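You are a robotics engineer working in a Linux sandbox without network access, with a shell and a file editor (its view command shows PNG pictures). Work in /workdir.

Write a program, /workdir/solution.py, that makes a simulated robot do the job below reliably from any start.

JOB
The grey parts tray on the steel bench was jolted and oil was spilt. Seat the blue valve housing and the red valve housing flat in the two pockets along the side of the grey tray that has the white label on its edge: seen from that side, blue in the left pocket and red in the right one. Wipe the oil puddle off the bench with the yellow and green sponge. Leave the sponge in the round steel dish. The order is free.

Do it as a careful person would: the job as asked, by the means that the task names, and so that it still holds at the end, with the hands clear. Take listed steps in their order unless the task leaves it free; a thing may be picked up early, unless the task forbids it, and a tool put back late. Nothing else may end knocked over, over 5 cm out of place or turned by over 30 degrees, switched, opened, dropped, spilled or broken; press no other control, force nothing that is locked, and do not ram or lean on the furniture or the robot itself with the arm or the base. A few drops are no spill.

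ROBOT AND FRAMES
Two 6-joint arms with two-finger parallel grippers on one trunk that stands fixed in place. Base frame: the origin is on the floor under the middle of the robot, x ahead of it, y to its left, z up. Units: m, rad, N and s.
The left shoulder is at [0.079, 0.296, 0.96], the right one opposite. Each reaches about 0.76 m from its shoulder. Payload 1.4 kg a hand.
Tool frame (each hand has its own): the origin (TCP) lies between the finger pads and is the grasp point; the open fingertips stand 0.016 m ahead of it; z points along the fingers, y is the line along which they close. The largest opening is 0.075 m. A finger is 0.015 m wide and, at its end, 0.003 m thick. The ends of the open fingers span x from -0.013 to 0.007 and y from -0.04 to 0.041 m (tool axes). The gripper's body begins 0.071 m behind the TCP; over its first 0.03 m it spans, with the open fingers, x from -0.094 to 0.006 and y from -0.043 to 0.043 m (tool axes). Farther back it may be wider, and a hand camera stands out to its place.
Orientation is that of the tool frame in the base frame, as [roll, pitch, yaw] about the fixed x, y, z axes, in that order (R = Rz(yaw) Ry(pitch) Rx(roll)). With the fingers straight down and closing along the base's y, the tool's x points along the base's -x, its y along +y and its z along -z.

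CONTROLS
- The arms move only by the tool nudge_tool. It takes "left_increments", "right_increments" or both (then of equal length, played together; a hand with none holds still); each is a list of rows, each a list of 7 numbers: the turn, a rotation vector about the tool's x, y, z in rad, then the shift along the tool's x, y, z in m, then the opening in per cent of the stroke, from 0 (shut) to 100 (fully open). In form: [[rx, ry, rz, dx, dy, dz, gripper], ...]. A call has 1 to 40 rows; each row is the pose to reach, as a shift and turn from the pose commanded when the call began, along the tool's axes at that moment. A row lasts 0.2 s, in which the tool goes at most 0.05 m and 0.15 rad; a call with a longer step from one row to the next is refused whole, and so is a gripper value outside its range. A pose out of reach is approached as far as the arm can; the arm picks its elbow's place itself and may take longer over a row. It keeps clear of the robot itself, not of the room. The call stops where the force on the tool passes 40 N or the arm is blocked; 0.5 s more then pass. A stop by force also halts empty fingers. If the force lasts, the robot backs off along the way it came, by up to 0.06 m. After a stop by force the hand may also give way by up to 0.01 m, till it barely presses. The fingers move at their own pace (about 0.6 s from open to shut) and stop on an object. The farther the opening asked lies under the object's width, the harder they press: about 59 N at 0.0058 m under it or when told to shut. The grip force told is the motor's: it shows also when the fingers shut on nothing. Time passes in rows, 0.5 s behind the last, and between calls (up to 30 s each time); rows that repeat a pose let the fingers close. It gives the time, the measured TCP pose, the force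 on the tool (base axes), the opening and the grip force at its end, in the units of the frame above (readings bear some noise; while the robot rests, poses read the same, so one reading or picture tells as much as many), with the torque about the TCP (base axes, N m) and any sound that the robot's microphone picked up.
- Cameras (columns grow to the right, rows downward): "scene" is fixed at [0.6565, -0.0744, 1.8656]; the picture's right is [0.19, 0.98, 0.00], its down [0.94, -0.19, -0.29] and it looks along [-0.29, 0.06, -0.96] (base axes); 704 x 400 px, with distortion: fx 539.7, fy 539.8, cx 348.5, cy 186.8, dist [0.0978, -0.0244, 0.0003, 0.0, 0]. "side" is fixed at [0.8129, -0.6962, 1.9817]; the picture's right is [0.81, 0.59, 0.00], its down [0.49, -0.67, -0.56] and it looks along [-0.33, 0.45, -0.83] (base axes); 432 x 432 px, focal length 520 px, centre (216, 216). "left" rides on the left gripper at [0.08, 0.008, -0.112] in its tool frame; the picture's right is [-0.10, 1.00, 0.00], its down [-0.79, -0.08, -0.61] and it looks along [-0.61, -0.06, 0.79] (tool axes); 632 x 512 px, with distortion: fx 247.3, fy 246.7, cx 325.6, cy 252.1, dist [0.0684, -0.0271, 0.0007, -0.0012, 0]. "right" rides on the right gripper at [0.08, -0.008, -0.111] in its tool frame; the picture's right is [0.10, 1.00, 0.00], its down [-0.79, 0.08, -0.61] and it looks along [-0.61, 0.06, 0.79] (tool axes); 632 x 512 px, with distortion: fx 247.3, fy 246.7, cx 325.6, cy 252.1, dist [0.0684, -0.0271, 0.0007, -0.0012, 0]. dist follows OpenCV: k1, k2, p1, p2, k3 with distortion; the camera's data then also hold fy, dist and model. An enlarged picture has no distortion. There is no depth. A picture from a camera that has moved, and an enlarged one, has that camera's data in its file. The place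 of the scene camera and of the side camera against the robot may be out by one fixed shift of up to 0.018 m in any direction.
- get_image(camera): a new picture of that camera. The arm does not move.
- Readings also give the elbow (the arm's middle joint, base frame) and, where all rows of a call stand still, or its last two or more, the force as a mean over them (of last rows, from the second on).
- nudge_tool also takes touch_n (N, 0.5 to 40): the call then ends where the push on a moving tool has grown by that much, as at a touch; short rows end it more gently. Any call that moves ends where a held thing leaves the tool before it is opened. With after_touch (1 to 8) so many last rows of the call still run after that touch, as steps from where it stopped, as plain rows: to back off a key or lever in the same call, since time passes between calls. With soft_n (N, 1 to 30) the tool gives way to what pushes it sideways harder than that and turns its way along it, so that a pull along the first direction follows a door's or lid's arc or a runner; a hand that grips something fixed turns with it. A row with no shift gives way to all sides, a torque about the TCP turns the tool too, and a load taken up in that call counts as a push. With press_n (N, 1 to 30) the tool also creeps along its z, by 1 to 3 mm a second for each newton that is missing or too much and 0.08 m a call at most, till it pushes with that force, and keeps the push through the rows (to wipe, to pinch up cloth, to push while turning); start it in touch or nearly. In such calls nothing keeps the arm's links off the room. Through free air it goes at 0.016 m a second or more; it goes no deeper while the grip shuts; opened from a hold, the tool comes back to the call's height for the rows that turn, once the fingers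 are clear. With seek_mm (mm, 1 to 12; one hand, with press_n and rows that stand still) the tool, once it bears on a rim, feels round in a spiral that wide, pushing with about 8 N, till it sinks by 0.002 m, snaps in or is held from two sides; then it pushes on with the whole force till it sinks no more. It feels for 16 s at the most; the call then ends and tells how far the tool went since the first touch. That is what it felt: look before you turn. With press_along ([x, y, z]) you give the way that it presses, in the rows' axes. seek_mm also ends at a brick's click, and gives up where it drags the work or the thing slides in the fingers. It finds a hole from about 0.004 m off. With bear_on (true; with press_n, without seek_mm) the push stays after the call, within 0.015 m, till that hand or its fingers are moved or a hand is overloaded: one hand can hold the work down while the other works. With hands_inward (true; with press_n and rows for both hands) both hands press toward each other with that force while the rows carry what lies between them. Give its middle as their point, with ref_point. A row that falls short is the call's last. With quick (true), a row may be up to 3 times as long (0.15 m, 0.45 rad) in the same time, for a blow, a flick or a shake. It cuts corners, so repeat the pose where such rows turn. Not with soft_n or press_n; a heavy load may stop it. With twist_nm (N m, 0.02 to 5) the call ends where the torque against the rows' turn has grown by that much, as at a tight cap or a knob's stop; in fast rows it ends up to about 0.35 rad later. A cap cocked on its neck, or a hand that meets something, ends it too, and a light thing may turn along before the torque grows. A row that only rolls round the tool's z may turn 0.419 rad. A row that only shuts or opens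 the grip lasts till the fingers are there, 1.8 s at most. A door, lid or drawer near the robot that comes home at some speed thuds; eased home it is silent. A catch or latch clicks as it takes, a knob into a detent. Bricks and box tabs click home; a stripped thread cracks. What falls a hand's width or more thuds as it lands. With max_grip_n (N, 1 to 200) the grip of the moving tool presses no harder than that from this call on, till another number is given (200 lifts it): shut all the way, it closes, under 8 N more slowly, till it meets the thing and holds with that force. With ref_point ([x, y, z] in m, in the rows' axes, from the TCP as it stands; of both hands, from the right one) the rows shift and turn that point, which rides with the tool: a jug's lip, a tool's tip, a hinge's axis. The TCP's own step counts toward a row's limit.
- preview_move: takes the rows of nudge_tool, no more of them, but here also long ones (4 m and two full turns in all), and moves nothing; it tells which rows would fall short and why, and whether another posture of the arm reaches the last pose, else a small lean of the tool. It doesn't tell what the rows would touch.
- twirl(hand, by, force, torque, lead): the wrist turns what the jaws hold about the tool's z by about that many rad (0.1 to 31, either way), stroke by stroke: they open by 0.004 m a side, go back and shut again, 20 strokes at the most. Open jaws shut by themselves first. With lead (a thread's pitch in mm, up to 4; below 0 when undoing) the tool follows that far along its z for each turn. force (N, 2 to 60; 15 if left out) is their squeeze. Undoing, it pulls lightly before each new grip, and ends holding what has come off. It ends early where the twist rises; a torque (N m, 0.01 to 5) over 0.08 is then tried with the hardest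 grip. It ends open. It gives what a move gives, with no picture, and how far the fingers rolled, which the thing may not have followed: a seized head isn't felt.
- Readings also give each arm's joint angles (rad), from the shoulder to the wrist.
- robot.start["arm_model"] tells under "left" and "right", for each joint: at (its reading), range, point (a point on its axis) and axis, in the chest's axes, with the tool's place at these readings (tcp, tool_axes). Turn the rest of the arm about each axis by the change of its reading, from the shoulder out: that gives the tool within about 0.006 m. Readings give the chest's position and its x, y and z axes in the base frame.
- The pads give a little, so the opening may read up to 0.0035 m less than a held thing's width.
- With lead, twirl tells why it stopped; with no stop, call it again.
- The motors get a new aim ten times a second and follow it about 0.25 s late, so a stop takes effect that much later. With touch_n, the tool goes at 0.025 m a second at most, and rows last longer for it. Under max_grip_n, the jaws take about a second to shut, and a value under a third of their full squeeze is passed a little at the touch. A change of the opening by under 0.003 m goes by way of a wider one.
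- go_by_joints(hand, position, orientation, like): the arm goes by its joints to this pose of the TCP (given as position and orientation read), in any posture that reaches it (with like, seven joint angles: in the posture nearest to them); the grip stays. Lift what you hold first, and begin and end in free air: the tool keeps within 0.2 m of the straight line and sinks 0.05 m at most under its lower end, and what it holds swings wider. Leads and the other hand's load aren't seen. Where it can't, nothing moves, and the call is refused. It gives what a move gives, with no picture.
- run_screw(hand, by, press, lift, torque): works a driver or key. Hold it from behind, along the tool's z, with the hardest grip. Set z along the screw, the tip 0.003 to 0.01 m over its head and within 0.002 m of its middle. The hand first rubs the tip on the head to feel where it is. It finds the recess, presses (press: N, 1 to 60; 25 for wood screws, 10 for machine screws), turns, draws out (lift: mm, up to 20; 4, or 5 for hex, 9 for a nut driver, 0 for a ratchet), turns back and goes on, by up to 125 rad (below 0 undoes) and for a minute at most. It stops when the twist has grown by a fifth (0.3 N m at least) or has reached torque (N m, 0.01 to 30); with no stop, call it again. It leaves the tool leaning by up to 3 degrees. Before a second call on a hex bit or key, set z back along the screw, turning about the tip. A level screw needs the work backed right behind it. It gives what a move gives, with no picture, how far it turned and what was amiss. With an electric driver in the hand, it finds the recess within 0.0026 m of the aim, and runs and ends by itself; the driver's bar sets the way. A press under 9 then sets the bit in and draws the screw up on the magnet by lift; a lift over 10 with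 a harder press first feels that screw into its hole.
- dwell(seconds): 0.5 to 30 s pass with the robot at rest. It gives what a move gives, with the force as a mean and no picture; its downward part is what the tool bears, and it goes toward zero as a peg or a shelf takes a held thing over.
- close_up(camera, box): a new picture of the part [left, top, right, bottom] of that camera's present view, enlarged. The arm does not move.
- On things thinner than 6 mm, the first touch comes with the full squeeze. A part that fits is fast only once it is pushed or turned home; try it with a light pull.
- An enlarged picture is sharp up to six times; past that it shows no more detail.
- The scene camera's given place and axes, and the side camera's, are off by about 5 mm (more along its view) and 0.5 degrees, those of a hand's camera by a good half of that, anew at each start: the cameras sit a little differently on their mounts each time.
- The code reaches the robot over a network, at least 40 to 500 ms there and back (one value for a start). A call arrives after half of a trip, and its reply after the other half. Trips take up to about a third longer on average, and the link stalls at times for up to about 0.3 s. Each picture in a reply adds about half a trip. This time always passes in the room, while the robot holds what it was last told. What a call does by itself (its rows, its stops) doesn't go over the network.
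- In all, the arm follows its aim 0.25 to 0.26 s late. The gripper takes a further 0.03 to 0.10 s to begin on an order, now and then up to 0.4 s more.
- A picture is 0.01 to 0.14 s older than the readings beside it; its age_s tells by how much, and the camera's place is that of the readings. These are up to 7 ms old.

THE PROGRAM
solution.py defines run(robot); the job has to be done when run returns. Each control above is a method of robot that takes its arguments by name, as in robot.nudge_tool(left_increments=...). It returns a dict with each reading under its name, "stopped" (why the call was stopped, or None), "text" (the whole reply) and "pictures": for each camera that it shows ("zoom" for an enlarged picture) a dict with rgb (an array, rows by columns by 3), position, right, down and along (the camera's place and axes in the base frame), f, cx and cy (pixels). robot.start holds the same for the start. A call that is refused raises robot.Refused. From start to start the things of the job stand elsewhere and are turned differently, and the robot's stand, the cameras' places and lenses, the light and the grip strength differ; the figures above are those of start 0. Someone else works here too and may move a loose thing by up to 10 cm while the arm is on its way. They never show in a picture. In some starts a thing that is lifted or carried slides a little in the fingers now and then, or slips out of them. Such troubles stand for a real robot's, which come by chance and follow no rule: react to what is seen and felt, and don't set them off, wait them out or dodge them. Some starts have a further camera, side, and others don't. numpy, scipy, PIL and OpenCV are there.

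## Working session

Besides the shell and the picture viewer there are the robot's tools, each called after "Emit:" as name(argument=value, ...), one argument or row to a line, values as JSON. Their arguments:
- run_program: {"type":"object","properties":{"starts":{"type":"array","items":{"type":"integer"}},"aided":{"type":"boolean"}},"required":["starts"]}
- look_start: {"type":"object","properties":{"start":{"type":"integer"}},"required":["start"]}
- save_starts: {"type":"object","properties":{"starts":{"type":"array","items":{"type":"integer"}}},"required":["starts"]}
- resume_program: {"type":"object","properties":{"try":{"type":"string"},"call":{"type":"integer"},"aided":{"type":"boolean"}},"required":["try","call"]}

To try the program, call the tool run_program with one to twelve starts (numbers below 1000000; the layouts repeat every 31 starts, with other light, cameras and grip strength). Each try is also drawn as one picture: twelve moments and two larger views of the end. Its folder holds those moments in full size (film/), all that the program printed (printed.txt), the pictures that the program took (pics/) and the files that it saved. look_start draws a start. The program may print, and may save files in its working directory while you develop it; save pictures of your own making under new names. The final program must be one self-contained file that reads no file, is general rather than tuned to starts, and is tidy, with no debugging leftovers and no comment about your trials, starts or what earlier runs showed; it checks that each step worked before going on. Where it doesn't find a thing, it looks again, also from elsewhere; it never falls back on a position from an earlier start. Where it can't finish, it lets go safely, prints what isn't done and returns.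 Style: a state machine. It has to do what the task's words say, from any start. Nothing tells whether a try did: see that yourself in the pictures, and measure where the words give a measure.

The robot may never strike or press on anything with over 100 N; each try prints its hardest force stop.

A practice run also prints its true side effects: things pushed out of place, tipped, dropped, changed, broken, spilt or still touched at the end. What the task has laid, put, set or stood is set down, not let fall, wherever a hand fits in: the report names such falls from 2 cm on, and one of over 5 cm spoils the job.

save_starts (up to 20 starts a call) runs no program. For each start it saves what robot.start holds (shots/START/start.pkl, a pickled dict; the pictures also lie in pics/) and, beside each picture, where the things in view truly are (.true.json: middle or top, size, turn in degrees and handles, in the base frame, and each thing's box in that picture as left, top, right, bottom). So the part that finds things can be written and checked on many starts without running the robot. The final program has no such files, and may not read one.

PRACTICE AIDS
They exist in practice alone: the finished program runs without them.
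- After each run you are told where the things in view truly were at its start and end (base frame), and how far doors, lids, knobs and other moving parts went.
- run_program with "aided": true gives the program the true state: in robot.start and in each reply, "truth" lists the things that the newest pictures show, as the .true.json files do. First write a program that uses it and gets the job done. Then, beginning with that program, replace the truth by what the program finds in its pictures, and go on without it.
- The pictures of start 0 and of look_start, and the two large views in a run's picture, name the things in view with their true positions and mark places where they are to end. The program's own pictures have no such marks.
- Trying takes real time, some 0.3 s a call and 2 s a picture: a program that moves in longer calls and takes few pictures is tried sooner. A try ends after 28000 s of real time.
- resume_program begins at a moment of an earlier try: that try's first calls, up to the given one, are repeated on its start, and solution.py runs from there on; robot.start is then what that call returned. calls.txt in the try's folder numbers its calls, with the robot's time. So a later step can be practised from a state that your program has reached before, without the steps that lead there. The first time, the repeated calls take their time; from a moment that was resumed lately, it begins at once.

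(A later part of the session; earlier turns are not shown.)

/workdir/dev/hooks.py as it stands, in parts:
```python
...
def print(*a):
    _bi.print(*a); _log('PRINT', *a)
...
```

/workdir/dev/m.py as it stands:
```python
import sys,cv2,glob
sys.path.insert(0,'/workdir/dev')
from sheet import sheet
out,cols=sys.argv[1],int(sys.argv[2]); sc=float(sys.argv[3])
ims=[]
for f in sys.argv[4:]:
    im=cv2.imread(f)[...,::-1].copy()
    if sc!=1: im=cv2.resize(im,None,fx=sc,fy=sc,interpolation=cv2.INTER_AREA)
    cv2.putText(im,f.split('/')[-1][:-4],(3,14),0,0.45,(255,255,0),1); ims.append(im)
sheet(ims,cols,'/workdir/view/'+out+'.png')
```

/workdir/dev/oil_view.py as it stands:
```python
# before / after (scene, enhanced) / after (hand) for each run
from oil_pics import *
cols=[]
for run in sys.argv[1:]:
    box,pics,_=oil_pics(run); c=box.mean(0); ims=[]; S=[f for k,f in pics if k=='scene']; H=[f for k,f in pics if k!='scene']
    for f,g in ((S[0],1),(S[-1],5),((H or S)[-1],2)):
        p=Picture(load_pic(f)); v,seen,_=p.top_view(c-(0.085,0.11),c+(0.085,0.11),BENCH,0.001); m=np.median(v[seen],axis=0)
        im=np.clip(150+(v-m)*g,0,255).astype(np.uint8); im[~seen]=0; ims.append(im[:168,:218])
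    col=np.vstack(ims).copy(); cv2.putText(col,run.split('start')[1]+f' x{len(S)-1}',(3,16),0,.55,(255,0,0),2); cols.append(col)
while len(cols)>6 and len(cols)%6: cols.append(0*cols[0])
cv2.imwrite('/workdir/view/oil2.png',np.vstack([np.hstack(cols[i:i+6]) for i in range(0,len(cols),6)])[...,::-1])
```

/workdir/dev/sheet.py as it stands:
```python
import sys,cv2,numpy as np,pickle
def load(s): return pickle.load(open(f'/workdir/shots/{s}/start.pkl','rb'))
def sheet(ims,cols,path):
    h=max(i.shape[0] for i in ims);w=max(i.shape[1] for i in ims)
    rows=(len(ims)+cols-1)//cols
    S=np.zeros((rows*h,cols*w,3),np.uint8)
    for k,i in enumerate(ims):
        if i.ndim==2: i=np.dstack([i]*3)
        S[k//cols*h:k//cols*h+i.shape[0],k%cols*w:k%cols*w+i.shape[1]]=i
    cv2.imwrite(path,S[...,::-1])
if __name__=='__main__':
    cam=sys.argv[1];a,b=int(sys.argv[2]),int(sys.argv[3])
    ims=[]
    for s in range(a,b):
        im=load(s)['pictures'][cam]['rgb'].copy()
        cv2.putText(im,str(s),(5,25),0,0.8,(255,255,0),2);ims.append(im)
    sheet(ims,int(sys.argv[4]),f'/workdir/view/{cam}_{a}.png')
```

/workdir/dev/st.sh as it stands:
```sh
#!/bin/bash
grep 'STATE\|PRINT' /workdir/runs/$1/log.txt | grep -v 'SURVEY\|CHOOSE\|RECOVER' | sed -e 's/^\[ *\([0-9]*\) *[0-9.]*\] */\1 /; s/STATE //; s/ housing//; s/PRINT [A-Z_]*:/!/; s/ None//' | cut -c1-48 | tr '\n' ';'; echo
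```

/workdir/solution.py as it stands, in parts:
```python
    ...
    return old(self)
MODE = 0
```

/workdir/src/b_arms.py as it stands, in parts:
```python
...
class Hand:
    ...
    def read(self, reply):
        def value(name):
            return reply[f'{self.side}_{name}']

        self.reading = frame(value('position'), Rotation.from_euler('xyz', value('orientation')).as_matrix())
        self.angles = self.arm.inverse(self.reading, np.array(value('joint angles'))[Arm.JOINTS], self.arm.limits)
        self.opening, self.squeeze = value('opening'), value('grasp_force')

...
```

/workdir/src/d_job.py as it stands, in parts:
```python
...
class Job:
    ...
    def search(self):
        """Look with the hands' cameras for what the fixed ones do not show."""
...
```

Emit:
run_program(
  starts=[124,130,153],
)

```text
start 124: the program ran to its end; ended at 184 s after 107 calls; force stops 0; side effects: none; picture: runs/028_start124/film.png
truly, at the start (base frame, m): valve housing middle [0.395, 0.166, 0.811], turned 96.0 degrees; grey tray first pocket top [0.474, 0.377, 0.808], turned -90.0 degrees; valve housing middle [0.529, 0.125, 0.811], turned -106.0 degrees; grey tray second pocket top [0.474, 0.283, 0.808], turned -90.0 degrees; sponge middle [0.557, 0.019, 0.816]; screw dish top [0.523, -0.407, 0.814], turned -76.0 degrees; part tray middle [0.51, 0.33, 0.808], turned -90.0 degrees; valve housing middle [0.546, 0.377, 0.819], turned -90.0 degrees; valve housing middle [0.546, 0.283, 0.819], turned -90.0 degrees
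truly, at the end (base frame, m): valve housing middle [0.395, 0.166, 0.811], turned 96.0 degrees; grey tray first pocket top [0.474, 0.377, 0.808], turned -90.0 degrees; valve housing middle [0.472, 0.166, 0.811], turned -152.0 degrees; grey tray second pocket top [0.474, 0.283, 0.808], turned -90.0 degrees; sponge middle [0.526, -0.407, 0.83]; screw dish top [0.523, -0.407, 0.814], turned -76.0 degrees; steel parts dish middle [0.523, -0.407, 0.821], turned -76.0 degrees; part tray middle [0.51, 0.33, 0.808], turned -90.0 degrees; valve housing middle [0.546, 0.377, 0.819], turned -90.0 degrees; valve housing middle [0.546, 0.283, 0.819], turned -90.0 degrees
truly, parts that move: cell lamp switch turns from 0 (shut) to 90 (open) degrees: 90 at the start, 90 to 90 on the way, 90 at the end; start button slides from 0 (shut) to 4 (open) mm: -0 at the start, -0 to -0 on the way, -0 at the end; test button slides from 0 (shut) to 4 (open) mm: -0 at the start, -0 to -0 on the way, -0 at the end; tools drawer slides from 0 (shut) to 400 (open) mm: 0 at the start, 0 to 0 on the way, 0 at the end; spares drawer slides from 0 (shut) to 400 (open) mm: 0 at the start, 0 to 0 on the way, 0 at the end
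mode 0
The job is done.
calls 107 clock 183.8 cpu 23

start 130: the program ran to its end; ended at 161 s after 91 calls; force stops 0; side effects: none; picture: runs/028_start130/film.png
truly, at the start (base frame, m): valve housing middle [0.33, 0.14, 0.811], turned -107.0 degrees; grey tray first pocket top [0.424, 0.377, 0.808], turned -90.0 degrees; valve housing middle [0.529, 0.149, 0.811], turned 149.0 degrees; grey tray second pocket top [0.424, 0.283, 0.808], turned -90.0 degrees; sponge middle [0.404, 0.1, 0.816]; screw dish top [0.43, -0.299, 0.814], turned 87.0 degrees; valve housing middle [0.496, 0.283, 0.819], turned -90.0 degrees; part tray middle [0.46, 0.33, 0.808], turned -90.0 degrees; valve housing middle [0.496, 0.377, 0.819], turned -90.0 degrees; steel parts dish middle [0.43, -0.299, 0.821], turned 87.0 degrees; part tray middle [0.662, 0.15, 0.808], turned -92.0 degrees; code reader middle [0.674, -0.149, 0.883], turned -160.0 degrees; dust plug middle [0.698, 0.209, 0.835], turned -92.0 degrees; dust plug middle [0.695, 0.115, 0.835], turned -92.0 degrees; valve housing middle [0.7, 0.196, 0.819], turned -92.0 degrees
truly, at the end (base frame, m): valve housing middle [0.33, 0.14, 0.811], turned -107.0 degrees; grey tray first pocket top [0.424, 0.377, 0.808], turned -90.0 degrees; valve housing middle [0.529, 0.149, 0.811], turned 149.0 degrees; grey tray second pocket top [0.424, 0.283, 0.808], turned -90.0 degrees; sponge middle [0.431, -0.299, 0.83]; screw dish top [0.43, -0.299, 0.814], turned 87.0 degrees; steel parts dish middle [0.43, -0.299, 0.821], turned 87.0 degrees; part tray middle [0.46, 0.33, 0.808], turned -90.0 degrees; valve housing middle [0.496, 0.377, 0.819], turned -90.0 degrees; valve housing middle [0.496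, 0.283, 0.819], turned -90.0 degrees; cell lamp switch middle [0.645, 0.532, 0.867], turned to 90.0 degrees (shut 0.0, open 90.0); tools drawer middle [0.484, -0.349, 0.647], slid to 0.0 (shut 0.0, open 0.4)
truly, parts that move: cell lamp switch turns from 0 (shut) to 90 (open) degrees: 90 at the start, 90 to 90 on the way, 90 at the end; start button slides from 0 (shut) to 4 (open) mm: -0 at the start, -0 to -0 on the way, -0 at the end; tools drawer slides from 0 (shut) to 400 (open) mm: 0 at the start, 0 to 0 on the way, 0 at the end; spares drawer slides from 0 (shut) to 400 (open) mm: 0 at the start, 0 to 0 on the way, 0 at the end
mode 0
The job is done.
calls 91 clock 160.2 cpu 13

start 153: the program ran to its end; ended at 158 s after 88 calls; force stops 0; side effects: none; picture: runs/028_start153/film.png
truly, at the start (base frame, m): valve housing middle [0.389, 0.076, 0.811], turned -80.0 degrees; grey tray first pocket top [0.424, 0.277, 0.808], turned -90.0 degrees; valve housing middle [0.541, 0.043, 0.811], turned -114.0 degrees; grey tray second pocket top [0.424, 0.183, 0.808], turned -90.0 degrees; sponge middle [0.414, -0.031, 0.816]; screw dish top [0.451, -0.487, 0.814], turned 100.0 degrees; valve housing middle [0.496, 0.277, 0.819], turned -90.0 degrees; part tray middle [0.46, 0.23, 0.808], turned -90.0 degrees; valve housing middle [0.496, 0.183, 0.819], turned -90.0 degrees; cell lamp switch middle [0.645, 0.432, 0.867], turned to 90.0 degrees (shut 0.0, open 90.0); steel parts dish middle [0.451, -0.487, 0.821], turned 100.0 degrees; start button middle [0.645, 0.482, 0.862], slid to -0.0 (shut 0.0, open 0.004); code reader middle [0.674, -0.249, 0.883], turned -160.0 degrees; reset button middle [0.645, 0.528, 0.862],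 slid to -0.0 (shut 0.0, open 0.004)
truly, at the end (base frame, m): valve housing middle [0.389, 0.076, 0.811], turned -80.0 degrees; grey tray first pocket top [0.424, 0.277, 0.808], turned -90.0 degrees; valve housing middle [0.541, 0.043, 0.811], turned -114.0 degrees; grey tray second pocket top [0.424, 0.183, 0.808], turned -90.0 degrees; sponge middle [0.45, -0.486, 0.83]; screw dish top [0.451, -0.487, 0.814], turned 100.0 degrees; steel parts dish middle [0.451, -0.487, 0.821], turned 100.0 degrees; valve housing middle [0.496, 0.277, 0.819], turned -90.0 degrees; part tray middle [0.46, 0.23, 0.808], turned -90.0 degrees; valve housing middle [0.496, 0.183, 0.819], turned -90.0 degrees; tools drawer middle [0.483, -0.449, 0.647], slid to 0.0 (shut 0.0, open 0.4); reset button middle [0.645, 0.528, 0.862], slid to -0.0 (shut 0.0, open 0.004)
truly, parts that move: cell lamp switch turns from 0 (shut) to 90 (open) degrees: 90 at the start, 90 to 90 on the way, 90 at the end; start button slides from 0 (shut) to 4 (open) mm: -0 at the start, -0 to -0 on the way, -0 at the end; reset button slides from 0 (shut) to 4 (open) mm: -0 at the start, -0 to -0 on the way, -0 at the end; tools drawer slides from 0 (shut) to 400 (open) mm: 0 at the start, 0 to 0 on the way, 0 at the end; spares drawer slides from 0 (shut) to 400 (open) mm: 0 at the start, 0 to 0 on the way, 0 at the end
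mode 0
The job is done.
calls 88 clock 157.9 cpu 12
```

```bash
cd /workdir; for s in 124 130 153; do dev/st.sh 028_start$s; done; grep "map red\|oilnear" runs/028_start124/log.txt | cut -c1-110; sed -n '/STATE APPROACH/,/STATE PICK/p' runs/028_start124/log.txt | grep "move\|plan\|STATE" | cut -c1-175 | head -30; cd dev; python3 oil_view.py 028_start124 028_start130 028_start153
```

```text
0 PRINT mode 0;8 READ_LABEL;11 APPROACH sponge;19 FETCH sponge;27 APPROACH sponge;31 PICK sponge;42 STOW sponge;52 CHECK_BENCH sponge;56 APPROACH sponge;60 PICK sponge;64 WIPE sponge;94 STOW sponge;103 CHECK_BENCH sponge;107 FINISH sponge;107 PRINT The job is done.;107 PRINT calls 107 clock 183.8 cpu 23;
0 PRINT mode 0;9 READ_LABEL;12 APPROACH sponge;18 PICK sponge;28 STOW sponge;37 CHECK_BENCH sponge;41 APPROACH sponge;45 PICK sponge;49 WIPE sponge;79 STOW sponge;87 CHECK_BENCH sponge;91 FINISH sponge;91 PRINT The job is done.;91 PRINT calls 91 clock 160.2 cpu 13;
0 PRINT mode 0;8 READ_LABEL;11 APPROACH sponge;17 PICK sponge;27 STOW sponge;36 CHECK_BENCH sponge;40 APPROACH sponge;44 PICK sponge;48 WIPE sponge;76 STOW sponge;84 CHECK_BENCH sponge;88 FINISH sponge;88 PRINT The job is done.;88 PRINT calls 88 clock 157.9 cpu 12;
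[  8    4.2]    oilnear scene 1110 1235 [ 0.413 -0.143] [ 0.487 -0.047]
[  8    4.2]    map red housing 0 (527.9,121.4,800.0) yaw74.0 tilt0.0
[ 27   43.4]    map red housing 0 (471.1,162.7,800.0) yaw28.4 tilt0.0
[ 54   88.9]    oilnear hand 1235 1289 [ 0.41  -0.138] [ 0.492 -0.05 ]
[ 56   92.9]    map red housing 0 (470.8,162.5,800.0) yaw29.4 tilt0.0
[ 94  167.7]    oilnear scene 1235 0
[105  179.9]    oilnear hand 1235 0
[107  183.8]    map red housing 0 (470.8,162.5,800.0) yaw29.4 tilt0.0
[ 11   11.0] STATE APPROACH sponge
[ 12   18.9]  move left 9 (219.4,479.7,999.8) yaw-134.0 tilt0.2 miss [-0.6 -0.3 -0.2] 0.2 F [-2.6, -2.6, -2.3] open 0.075 0.0  
[ 13   23.2]  move right 18 (482.1,-46.0,911.4) yaw159.9 tilt31.7 miss [ 1.3 -1.8  0.4] 0.4 F [-6.4, -5.8, -1.6] open 0.0036 0.1  
[ 14   24.6]  move right 4 (539.7,53.1,894.4) yaw164.2 tilt39.5 miss [0.6 0.  2.7] 0.4 F [-10.5, -7.3, -0.7] open 0.0036 0.1  
[ 15   25.3]  move right 1 (539.6,52.2,889.4) yaw164.3 tilt39.1 miss [ 0.5 -0.9  2.7] 0.1 F [-0.8, 0.0, 1.5] open 0.0036 0.1  
[ 16   25.3]    plan right sponge  (556.0,16.0,800.0) yaw171.5 tilt0.0 tool (555.2,62.9,828.4) yaw164.3 tilt39.1 open 0.003 base 29.0 34.3  HOOK 0.117 2.7s
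[ 17   29.4]  move right 1 (553.4,62.2,875.1) yaw164.4 tilt38.7 miss [-1.8 -0.7 -1.9] 0.4 F [-9.6, -7.5, -1.6] open 0.0036 0.1  
[ 18   30.4]  move right 2 (554.8,63.5,863.5) yaw164.3 tilt39.1 miss [-0.4  0.6  1.5] 0.1 F [-4.5, -4.8, 2.4] open 0.0036 0.1  
[ 19   30.4] STATE FETCH sponge
[ 20   32.5]  move right 6 (556.3,63.8,830.3) yaw164.2 tilt39.4 miss [1.1 0.9 1.8] 0.4 F [-0.8, -1.1, 2.0] open 0.0036 0.1  
[ 21   36.1]  move right 15 (538.7,-50.3,828.9) yaw163.8 tilt39.6 miss [0.9 2.5 0.4] 0.6 F [4.8, 3.2, -0.8] open 0.0036 0.1  
[ 22   37.7]  move right 5 (537.3,-50.4,870.0) yaw164.0 tilt39.1 miss [-1.4 -0.1 -3.9] 0.5 F [1.0, 0.4, -2.5] open 0.0036 0.0  
[ 22   37.7] STATE SURVEY sponge
[ 23   38.5]  move right 1 (536.9,-50.4,872.8) yaw164.0 tilt39.1 miss [-0.4  0.  -2.2] 0.0 F [-2.6, -1.5, -2.7] open 0.0036 0.0  
[ 24   42.7]  move right 18 (237.4,-457.0,993.4) yaw136.2 tilt1.7 miss [0.7 0.3 0.1] 0.3 F [-2.5, 3.9, -3.1] open 0.0036 0.1  
[ 25   43.4]  move right 1 (220.2,-480.3,999.4) yaw134.3 tilt0.2 miss [ 0.2 -0.3 -0.6] 0.3 F [-2.5, 4.8, -3.4] open 0.0036 0.1  
[ 27   43.4] STATE CHOOSE sponge
[ 27   43.4]    plan right sponge  (540.6,-90.5,800.0) yaw177.6 tilt0.0 tool (536.0,-90.3,826.2) yaw177.6 tilt20.0 open 0.075 base 14.0 17.5   0.5s
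[ 27   43.4] STATE APPROACH sponge
[ 28   50.2]  move right 17 (527.1,-91.6,891.3) yaw177.6 tilt20.3 miss [ 1.4 -1.8  1.9] 0.5 F [1.7, -0.3, -0.3] open 0.0748 0.1  
[ 29   50.2]    plan right sponge  (540.6,-90.5,800.0) yaw177.6 tilt0.0 tool (536.0,-90.3,826.2) yaw177.6 tilt20.0 open 0.075 base 14.0 15.1   0.4s
[ 30   52.7]  move right 5 (534.8,-90.5,859.6) yaw177.6 tilt20.1 miss [-1.1 -0.2 -0.1] 0.4 F [-1.6, -0.1, 0.9] open 0.0748 0.1  
[ 31   52.7] STATE PICK sponge
[ 56   92.9] STATE APPROACH sponge
[ 57   96.8]  move right 11 (516.7,-406.8,906.4) yaw178.5 tilt8.1 miss [ 0.6 -0.   1.1] 0.2 F [7.2, -1.4, 1.5] open 0.075 0.0  
[ 58   96.8]    plan right sponge  (525.1,-407.3,818.0) yaw-179.9 tilt6.7 tool (518.4,-407.2,843.9) yaw-179.8 tilt18.7 open 0.075 base 7.4 8.8   0.7s
[ 59   99.7]  move right 4 (517.1,-407.8,876.8) yaw-179.9 tilt18.4 miss [-1.3 -0.6 -0.6] 0.3 F [8.5, -1.9, 1.2] open 0.075 0.0  
[ 60   99.7] STATE PICK sponge
```

```bash
cd /workdir; ls runs/028_start124/pics/*.png | sed -n 9,18p; ls runs/028_start124/f01*.jpg runs/028_start124/film; python3 dev/m.py moved 3 0.7 runs/028_start124/f016*sponge*.jpg runs/028_start124/f019*sponge*.jpg runs/028_start124/f029*sponge*.jpg
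```

```text
runs/028_start124/pics/006_zoom.png
runs/028_start124/pics/007_zoom.png
runs/028_start124/pics/008_zoom.png
runs/028_start124/pics/011_left.png
runs/028_start124/pics/012_zoom.png
runs/028_start124/pics/019_right.png
runs/028_start124/pics/023_zoom.png
runs/028_start124/pics/032_scene.png
runs/028_start124/pics/033_zoom.png
runs/028_start124/pics/036_right.png
runs/028_start124/f010_07_grey.jpg
runs/028_start124/f010_08_grey.jpg
runs/028_start124/f016_10_sponge.jpg
runs/028_start124/f019_12_sponge.jpg

runs/028_start124/film:
00_0s.png
01_11s.png
02_30s.png
03_43s.png
04_59s.png
05_70s.png
06_89s.png
07_100s.png
08_123s.png
09_147s.png
10_177s.png
11_184s.png
```

View /workdir/view/moved.png

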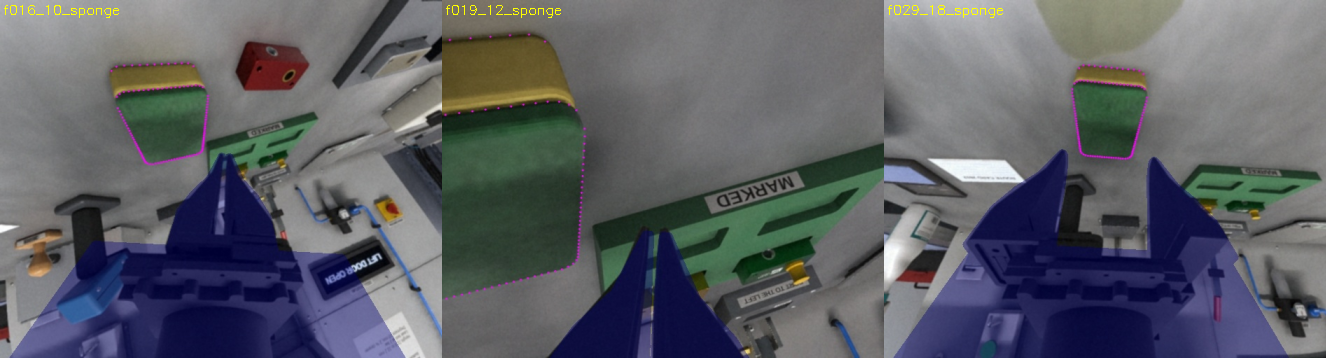

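```bash
cd /workdir; sed -i '$ s/MODE = 0/MODE = 1/' solution.py; tail -1 solution.py
```

```text
MODE = 1
```

Emit:
run_program(
  starts=[127,141,153],
)

```text
start 127: the program ran to its end; ended at 122 s after 68 calls; force stops 0; side effects: sponge tipped; sponge was dropped, not set down; picture: runs/029_start127/film.png
truly, at the start (base frame, m): valve housing middle [0.405, 0.153, 0.811], turned -2.0 degrees; grey tray first pocket top [0.424, 0.377, 0.808], turned -90.0 degrees; valve housing middle [0.504, 0.136, 0.811], turned -69.0 degrees; grey tray second pocket top [0.424, 0.283, 0.808], turned -90.0 degrees; sponge middle [0.363, 0.069, 0.816]; screw dish top [0.405, -0.389, 0.814], turned 100.0 degrees; part tray middle [0.46, 0.33, 0.808], turned -90.0 degrees; valve housing middle [0.496, 0.283, 0.819], turned -90.0 degrees; valve housing middle [0.496, 0.377, 0.819], turned -90.0 degrees; steel parts dish middle [0.405, -0.389, 0.821], turned 100.0 degrees; part tray middle [0.662, 0.15, 0.808], turned -92.0 degrees; dust plug middle [0.698, 0.209, 0.835], turned -92.0 degrees; code reader middle [0.674, -0.149, 0.883], turned -160.0 degrees; valve housing middle [0.7, 0.196, 0.819], turned -92.0 degrees; dust plug middle [0.695, 0.115, 0.835], turned -92.0 degrees; valve housing middle [0.696, 0.102, 0.819], turned -92.0 degrees
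truly, at the end (base frame, m): valve housing middle [0.405, 0.153, 0.811], turned -2.0 degrees; grey tray first pocket top [0.424, 0.377, 0.808], turned -90.0 degrees; valve housing middle [0.504, 0.136, 0.811], turned -69.0 degrees; grey tray second pocket top [0.424, 0.283, 0.808], turned -90.0 degrees; sponge middle [0.402, -0.237, 0.816]; screw dish top [0.405, -0.389, 0.814], turned 100.0 degrees; steel parts dish middle [0.405, -0.389, 0.821], turned 100.0 degrees; part tray middle [0.46, 0.33, 0.808], turned -90.0 degrees; valve housing middle [0.496, 0.377, 0.819], turned -90.0 degrees; valve housing middle [0.496, 0.283, 0.819], turned -90.0 degrees
truly, parts that move: cell lamp switch turns from 0 (shut) to 90 (open) degrees: 90 at the start, 90 to 90 on the way, 90 at the end; start button slides from 0 (shut) to 4 (open) mm: -0 at the start, -0 to -0 on the way, -0 at the end; tools drawer slides from 0 (shut) to 400 (open) mm: 0 at the start, 0 to 0 on the way, 0 at the end; spares drawer slides from 0 (shut) to 400 (open) mm: 0 at the start, 0 to 0 on the way, 0 at the end
mode 1
STOW: the sponge is not in the fingers
Not done: the oil is not wiped up; the sponge is not in the dish
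calls 68 clock 120.0 cpu 13

start 141: the program ran to its end; ended at 166 s after 121 calls; force stops 0; side effects: sponge tipped; picture: runs/029_start141/film.png
truly, at the start (base frame, m): valve housing middle [0.423, 0.114, 0.811], turned -89.0 degrees; grey tray first pocket top [0.424, 0.327, 0.808], turned -90.0 degrees; valve housing middle [0.53, 0.093, 0.811], turned -113.0 degrees; grey tray second pocket top [0.424, 0.233, 0.808], turned -90.0 degrees; sponge middle [0.434, -0.011, 0.816]; screw dish top [0.461, -0.376, 0.814], turned 52.0 degrees; part tray middle [0.46, 0.28, 0.808], turned -90.0 degrees; valve housing middle [0.496, 0.233, 0.819], turned -90.0 degrees; valve housing middle [0.496, 0.327, 0.819], turned -90.0 degrees; steel parts dish middle [0.461, -0.376, 0.821], turned 52.0 degrees; code reader middle [0.674, -0.199, 0.883], turned -160.0 degrees; part tray middle [0.662, 0.1, 0.808], turned -92.0 degrees; dust plug middle [0.698, 0.159, 0.835], turned -92.0 degrees; valve housing middle [0.7, 0.146, 0.819], turned -92.0 degrees; dust plug middle [0.695, 0.065, 0.835], turned -92.0 degrees
truly, at the end (base frame, m): valve housing middle [0.423, 0.114, 0.811], turned -89.0 degrees; grey tray first pocket top [0.424, 0.327, 0.808], turned -90.0 degrees; valve housing middle [0.53, 0.093, 0.811], turned -113.0 degrees; grey tray second pocket top [0.424, 0.233, 0.808], turned -90.0 degrees; sponge middle [0.468, -0.368, 0.846]; screw dish top [0.461, -0.376, 0.814], turned 52.0 degrees; steel parts dish middle [0.461, -0.376, 0.821], turned 52.0 degrees; valve housing middle [0.496, 0.327, 0.819], turned -90.0 degrees; part tray middle [0.46, 0.28, 0.808], turned -90.0 degrees; valve housing middle [0.496, 0.233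, 0.819], turned -90.0 degrees; tools drawer middle [0.483, -0.399, 0.647], slid to 0.0 (shut 0.0, open 0.4); cell lamp switch middle [0.645, 0.482, 0.867], turned to 90.0 degrees (shut 0.0, open 90.0); start button middle [0.645, 0.532, 0.862], slid to -0.0 (shut 0.0, open 0.004)
truly, parts that move: cell lamp switch turns from 0 (shut) to 90 (open) degrees: 90 at the start, 90 to 90 on the way, 90 at the end; start button slides from 0 (shut) to 4 (open) mm: -0 at the start, -0 to -0 on the way, -0 at the end; tools drawer slides from 0 (shut) to 400 (open) mm: 0 at the start, 0 to 0 on the way, 0 at the end; spares drawer slides from 0 (shut) to 400 (open) mm: 0 at the start, 0 to 0 on the way, 0 at the end; ultrasonic bath timer knob turns from 0 (shut) to 270 (open) degrees: 0 at the start, 0 to 0 on the way, 0 at the end; reset button slides from 0 (shut) to 4 (open) mm: -0 at the start, -0 to -0 on the way, -0 at the end
mode 1
STOW: the sponge is not in the fingers
Not done: the oil is not wiped up; the sponge is not in the dish
calls 121 clock 166.2 cpu 21

start 153: the program ran to its end; ended at 109 s after 60 calls; force stops 0; side effects: sponge tipped; sponge was dropped, not set down; picture: runs/029_start153/film.png
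truly, at the start (base frame, m): valve housing middle [0.389, 0.076, 0.811], turned -80.0 degrees; grey tray first pocket top [0.424, 0.277, 0.808], turned -90.0 degrees; valve housing middle [0.541, 0.043, 0.811], turned -114.0 degrees; grey tray second pocket top [0.424, 0.183, 0.808], turned -90.0 degrees; sponge middle [0.414, -0.031, 0.816]; screw dish top [0.451, -0.487, 0.814], turned 100.0 degrees; valve housing middle [0.496, 0.277, 0.819], turned -90.0 degrees; part tray middle [0.46, 0.23, 0.808], turned -90.0 degrees; valve housing middle [0.496, 0.183, 0.819], turned -90.0 degrees; cell lamp switch middle [0.645, 0.432, 0.867], turned to 90.0 degrees (shut 0.0, open 90.0); steel parts dish middle [0.451, -0.487, 0.821], turned 100.0 degrees; start button middle [0.645, 0.482, 0.862], slid to -0.0 (shut 0.0, open 0.004); code reader middle [0.674, -0.249, 0.883], turned -160.0 degrees; reset button middle [0.645, 0.528, 0.862], slid to -0.0 (shut 0.0, open 0.004)
truly, at the end (base frame, m): valve housing middle [0.389, 0.076, 0.811], turned -80.0 degrees; grey tray first pocket top [0.424, 0.277, 0.808], turned -90.0 degrees; valve housing middle [0.541, 0.043, 0.811], turned -114.0 degrees; grey tray second pocket top [0.424, 0.183, 0.808], turned -90.0 degrees; sponge middle [0.447, -0.333, 0.816]; screw dish top [0.451, -0.487, 0.814], turned 100.0 degrees; steel parts dish middle [0.451, -0.487, 0.821], turned 100.0 degrees; valve housing middle [0.496, 0.277, 0.819], turned -90.0 degrees; part tray middle [0.46, 0.23, 0.808], turned -90.0 degrees; valve housing middle [0.496, 0.183, 0.819], turned -90.0 degrees; reset button middle [0.645, 0.528, 0.862], slid to -0.0 (shut 0.0, open 0.004); tools drawer middle [0.483, -0.449, 0.647], slid to 0.0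 (shut 0.0, open 0.4)
truly, parts that move: cell lamp switch turns from 0 (shut) to 90 (open) degrees: 90 at the start, 90 to 90 on the way, 90 at the end; start button slides from 0 (shut) to 4 (open) mm: -0 at the start, -0 to -0 on the way, -0 at the end; reset button slides from 0 (shut) to 4 (open) mm: -0 at the start, -0 to -0 on the way, -0 at the end; tools drawer slides from 0 (shut) to 400 (open) mm: 0 at the start, 0 to 0 on the way, 0 at the end; spares drawer slides from 0 (shut) to 400 (open) mm: 0 at the start, 0 to 0 on the way, 0 at the end; ultrasonic bath timer knob turns from 0 (shut) to 270 (open) degrees: 0 at the start, 0 to 0 on the way, 0 at the end
mode 1
STOW: the sponge is not in the fingers
Not done: the oil is not wiped up; the sponge is not in the dish
calls 60 clock 107.5 cpu 12
```

```bash
cd /workdir; for s in 127 141 153; do dev/st.sh 029_start$s; done; sed -i '$ s/MODE = 1/MODE = 2/' solution.py
```

```text
0 PRINT mode 1;9 READ_LABEL;12 APPROACH sponge;19 PICK sponge;23 WIPE sponge;64 ! the sponge is not in the fingers;68 FINISH sponge;68 PRINT Not done: the oil is not wiped up; the ;68 PRINT calls 68 clock 120.0 cpu 13;
0 PRINT mode 1;9 READ_LABEL;12 APPROACH sponge;18 PICK sponge;23 WIPE sponge;58 ! the sponge is not in the fingers;88 SEARCH sponge;121 FINISH sponge;121 PRINT Not done: the oil is not wiped up; the;121 PRINT calls 121 clock 166.2 cpu 21;
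0 PRINT mode 1;8 READ_LABEL;11 APPROACH sponge;18 PICK sponge;22 WIPE sponge;56 ! the sponge is not in the fingers;60 FINISH sponge;60 PRINT Not done: the oil is not wiped up; the ;60 PRINT calls 60 clock 107.5 cpu 12;
```

Emit:
run_program(
  starts=[127],
)

```text
start 127: the program ran to its end; ended at 44 s after 27 calls; force stops 0; side effects: sponge was laid on the spill, not wiped over it; picture: runs/030_start127/film.png
truly, at the start (base frame, m): valve housing middle [0.405, 0.153, 0.811], turned -2.0 degrees; grey tray first pocket top [0.424, 0.377, 0.808], turned -90.0 degrees; valve housing middle [0.504, 0.136, 0.811], turned -69.0 degrees; grey tray second pocket top [0.424, 0.283, 0.808], turned -90.0 degrees; sponge middle [0.363, 0.069, 0.816]; screw dish top [0.405, -0.389, 0.814], turned 100.0 degrees; part tray middle [0.46, 0.33, 0.808], turned -90.0 degrees; valve housing middle [0.496, 0.283, 0.819], turned -90.0 degrees; valve housing middle [0.496, 0.377, 0.819], turned -90.0 degrees; steel parts dish middle [0.405, -0.389, 0.821], turned 100.0 degrees; part tray middle [0.662, 0.15, 0.808], turned -92.0 degrees; dust plug middle [0.698, 0.209, 0.835], turned -92.0 degrees; code reader middle [0.674, -0.149, 0.883], turned -160.0 degrees; valve housing middle [0.7, 0.196, 0.819], turned -92.0 degrees; dust plug middle [0.695, 0.115, 0.835], turned -92.0 degrees; valve housing middle [0.696, 0.102, 0.819], turned -92.0 degrees
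truly, at the end (base frame, m): valve housing middle [0.405, 0.152, 0.811], turned -3.0 degrees; grey tray first pocket top [0.424, 0.377, 0.808], turned -90.0 degrees; valve housing middle [0.504, 0.136, 0.811], turned -69.0 degrees; grey tray second pocket top [0.424, 0.283, 0.808], turned -90.0 degrees; sponge middle [0.363, 0.069, 0.816]; screw dish top [0.405, -0.389, 0.814], turned 100.0 degrees; steel parts dish middle [0.405, -0.389, 0.821], turned 100.0 degrees; part tray middle [0.46, 0.33, 0.808], turned -90.0 degrees; valve housing middle [0.496, 0.377, 0.819], turned -90.0 degrees; valve housing middle [0.496, 0.283, 0.819], turned -90.0 degrees; cell lamp switch middle [0.645, 0.532, 0.867], turned to 90.0 degrees (shut 0.0, open 90.0)
truly, parts that move: cell lamp switch turns from 0 (shut) to 90 (open) degrees: 90 at the start, 90 to 90 on the way, 90 at the end; start button slides from 0 (shut) to 4 (open) mm: -0 at the start, -0 to -0 on the way, -0 at the end
mode 2
SEAT: 'practice'
Not done: the blue housing is not seated; the red housing is not seated; the oil is not wiped up; the sponge is not in the dish
calls 27 clock 43.7 cpu 9
```

```bash
cd /workdir; python3 - <<'E'
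import glob,re,collections
slips=collections.Counter(); picks=collections.Counter(); n=0; early=0
for f in sorted(glob.glob('runs/0*/log.txt')):
    k=int(f[5:8]); T=open(f).read()
    if k<12 or k in (19,21,22,24,25,28,29,30) or 'sabotage' in T: continue
    n+=1; order=[]
    for l in T.split('\n'):
        if 'STATE PICK' in l: order.append('sponge' if 'sponge' in l else 'housing'); picks[order[-1],len(order)]+=1
        if 'PRINT' in l and ('not in the fingers' in l or 'does not sit' in l): slips[order[-1],len(order)]+=1
print(n,'runs'); print('picks',sorted(picks.items())); print('slips',sorted(slips.items()))
E
python3 - <<'E'
import glob,cv2,numpy as np
ims=[]
for s in (127,141,153):
    im=cv2.imread(sorted(glob.glob(f'/workdir/runs/029_start{s}/pics/*_scene.png'))[-1]); ims.append(cv2.resize(im[120:330,60:340],None,fx=1.55,fy=1.55,interpolation=cv2.INTER_CUBIC))
cv2.imwrite('/workdir/view/sp.png',np.hstack(ims))
E
```

```text
71 runs
picks [(('housing', 1), 69), (('housing', 2), 67), (('housing', 3), 8), (('housing', 4), 2), (('housing', 5), 1), (('sponge', 2), 2), (('sponge', 3), 60), (('sponge', 4), 6), (('sponge', 5), 1)]
slips [(('housing', 1), 5), (('housing', 2), 4), (('housing', 3), 1), (('housing', 4), 1)]
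```

View /workdir/view/sp.png

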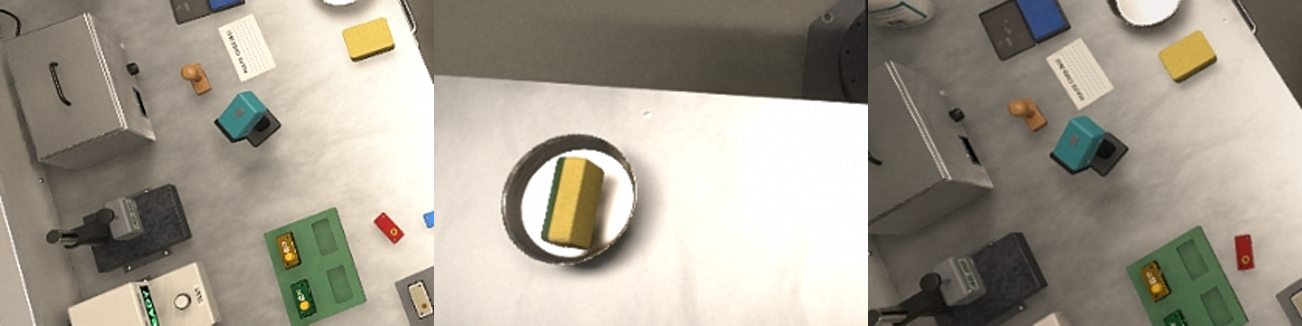

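```bash
cd /workdir; for s in 127 153; do sed -n '/is not in the fingers/,$p' runs/029_start$s/log.txt | grep -i "sponge\|STATE" | cut -c1-150; done; grep -h "fit sponge  0.01 OK\|fit sponge  0.02 OK" runs/02[367]_*/log.txt | sed 's/.*OK  s//' | awk '{print $1, $2}' | sort | awk 'NR<=6 || NR%30==0'; grep -h "fit sponge  0.01 OK" runs/02[367]_*/log.txt | sed 's/.*OK  s//' | awk '{print $2, $1}' | sort | head -4
```

```text
[ 64  115.7] PRINT STOW: the sponge is not in the fingers
[ 64  115.7] STATE RECOVER sponge
[ 65  117.4] STATE SURVEY sponge
[ 68  120.0]    fit sponge  0.01 OK  s0.62 c0.74 v1.00 (628.7,74.1,771.6) yaw177.8 tilt0.0
[ 68  120.0]    map sponge 0 (624.4,77.3,800.0) yaw177.8 tilt0.0
[ 68  120.0] STATE CHOOSE sponge
[ 68  120.0]    plan right sponge  (624.4,77.3,800.0) yaw177.8 tilt0.0 None 200.0   1.8s
[ 68  120.0] STATE FINISH sponge
[ 68  120.0] PRINT Not done: the oil is not wiped up; the sponge is not in the dish
[ 56  103.2] PRINT STOW: the sponge is not in the fingers
[ 56  103.2] STATE RECOVER sponge
[ 57  104.9] STATE SURVEY sponge
[ 60  107.5]    fit sponge  0.01 OK  s0.61 c0.74 v1.00 (634.8,-2.8,783.3) yaw178.8 tilt0.0
[ 60  107.5]    map sponge 0 (631.8,-1.0,800.0) yaw178.8 tilt0.0
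[ 60  107.5] STATE CHOOSE sponge
[ 60  107.5]    plan right sponge  (631.8,-1.0,800.0) yaw178.8 tilt0.0 None 200.0   1.8s
[ 60  107.5] STATE FINISH sponge
[ 60  107.5] PRINT Not done: the oil is not wiped up; the sponge is not in the dish
0.69 c1.00
0.69 c1.00
0.70 c1.00
0.72 c1.00
0.73 c1.00
0.76 c1.00
0.84 c1.00
0.91 c1.00
0.94 c1.00
0.96 c1.00
0.98 c1.00
c1.00 0.72
c1.00 0.80
c1.00 0.84
c1.00 0.86
```

```bash
cd /workdir; python3 - <<'E'
import glob,re,collections
best=collections.defaultdict(dict)
for f in sorted(glob.glob('runs/0*/log.txt')):
    if int(f[5:8])<17 or int(f[5:8])==29: continue
    for l in open(f):
        m=re.search(r'\[ *(\d+).*fit (\w+ ?[a-z]*) (\d?) 0.01 OK  s([\d.]+) c([\d.]+)',l)
        if m:
            k=(f[5:-8],m[1]); v=(round(float(m[4])+0.5*float(m[5]),2),m[4],m[5],m[3]); d=best[m[2].strip()]; d[k]=max(d.get(k,v),v)
for n,d in best.items(): print(n,len(d),[(v,k[0]) for k,v in sorted(d.items(),key=lambda kv:kv[1])[:4]])
E
cat dev/b_find.py | head -50
```

```text
grey tray 48 [((1.3, '0.80', '1.00', ''), '027_start154'), ((1.31, '0.81', '1.00', ''), '026_start132'), ((1.36, '0.86', '1.00', ''), '019_start98'), ((1.36, '0.86', '1.00', ''), '021_start98')]
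steel dish 48 [((1.35, '0.85', '1.00', ''), '026_start138'), ((1.35, '0.85', '1.00', ''), '026_start143'), ((1.36, '0.86', '1.00', ''), '019_start108'), ((1.36, '0.86', '1.00', ''), '023_start124')]
sponge 51 [((1.22, '0.72', '1.00', ''), '027_start150'), ((1.24, '0.74', '1.00', ''), '019_start105'), ((1.3, '0.80', '1.00', ''), '027_start153'), ((1.3, '0.80', '1.00', ''), '028_start153')]
blue housing 67 [((1.22, '0.77', '0.90', '1'), '021_start121'), ((1.24, '0.79', '0.90', '3'), '019_start105'), ((1.27, '0.82', '0.90', '1'), '021_start122'), ((1.27, '0.82', '0.90', '3'), '019_start105')]
red housing 83 [((1.19, '0.76', '0.85', '1'), '019_start98'), ((1.2, '0.75', '0.90', '3'), '021_start115'), ((1.2, '0.76', '0.88', '3'), '019_start108'), ((1.2, '0.77', '0.85', '1'), '019_start98')]
# success of Eyes.find(wide) under random hand errors
from t_err import *
from collections import defaultdict
T=pickle.load(open('/workdir/dev/bench_truth.pkl','rb')); rng=np.random.default_rng(int(sys.argv[1])); R=defaultdict(list); only=sys.argv[2:] 
class H: pass
for f,(pose,s,c,seen) in T.items():
    d=pickle.load(open(f,'rb')); sh=SH[d['shape']]; b=Map(); b.things={SH[k]:v for k,v in d['things'].items()}
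    if s<0.72 or b.base_of(sh) or (only and sh.name[:4] not in only): continue
    lv=level(*b[sh][:2,3],BENCH,yaw_of(b[sh])+np.pi*round(wrapped(yaw_of(pose)-yaw_of(b[sh]))/np.pi)); C=lv@inv(pose); hp=C@d['hand']
    a=rng.uniform(0,2*np.pi); t=np.radians(rng.uniform(2,7)); a2=rng.uniform(0,2*np.pi); r=rng.uniform(0.005,0.024)
    ch=np.r_[t*np.cos(a),t*np.sin(a),np.radians(rng.uniform(-6,6)),r*np.cos(a2),r*np.sin(a2),rng.uniform(-.018,.018)]
    E=perturbed(np.eye(4),ch,hp[:3,3]); p=pic(d); p.pose=E@C@p.pose; h=H(); h.pose=E@hp; want=E@lv
    e=Eyes.__new__(Eyes); e.bench=b; t0=time.process_time(); fit=e.find(h,p,sh,True); dt=time.process_time()-t0
    def off(q): return distance(q,want)*1000, np.degrees(min(angle_between(q,want),angle_between(q@level(0,0,0,np.pi),want)) if sh is not DISH else np.arccos(min(1,q[:3,2]@want[:3,2])))
    res='none' if fit is None else 'ok' if off(fit.pose)[0]<4 and off(fit.pose)[1]<(3 if sh in(TRAY,DISH) else 7) else 'WRONG'
    R[sh.name].append((res,dt,fit.support if fit else 0))
    if res!='ok': print(f[14:],sh.name[:5],res,f'true {s:.2f}',fit and f'{fit.support:.2f} {fit.colour:.2f} off {off(fit.pose)[0]:.1f} {off(fit.pose)[1]:.1f}',np.r_[np.degrees(ch[:3]),ch[3:]*1000].round())
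for k,v in R.items(): print(k,Counter(x[0] for x in v),'t',round(np.mean([x[1] for x in v]),2),'minsup',round(min([x[2] for x in v if x[0]=='ok']),2))
```

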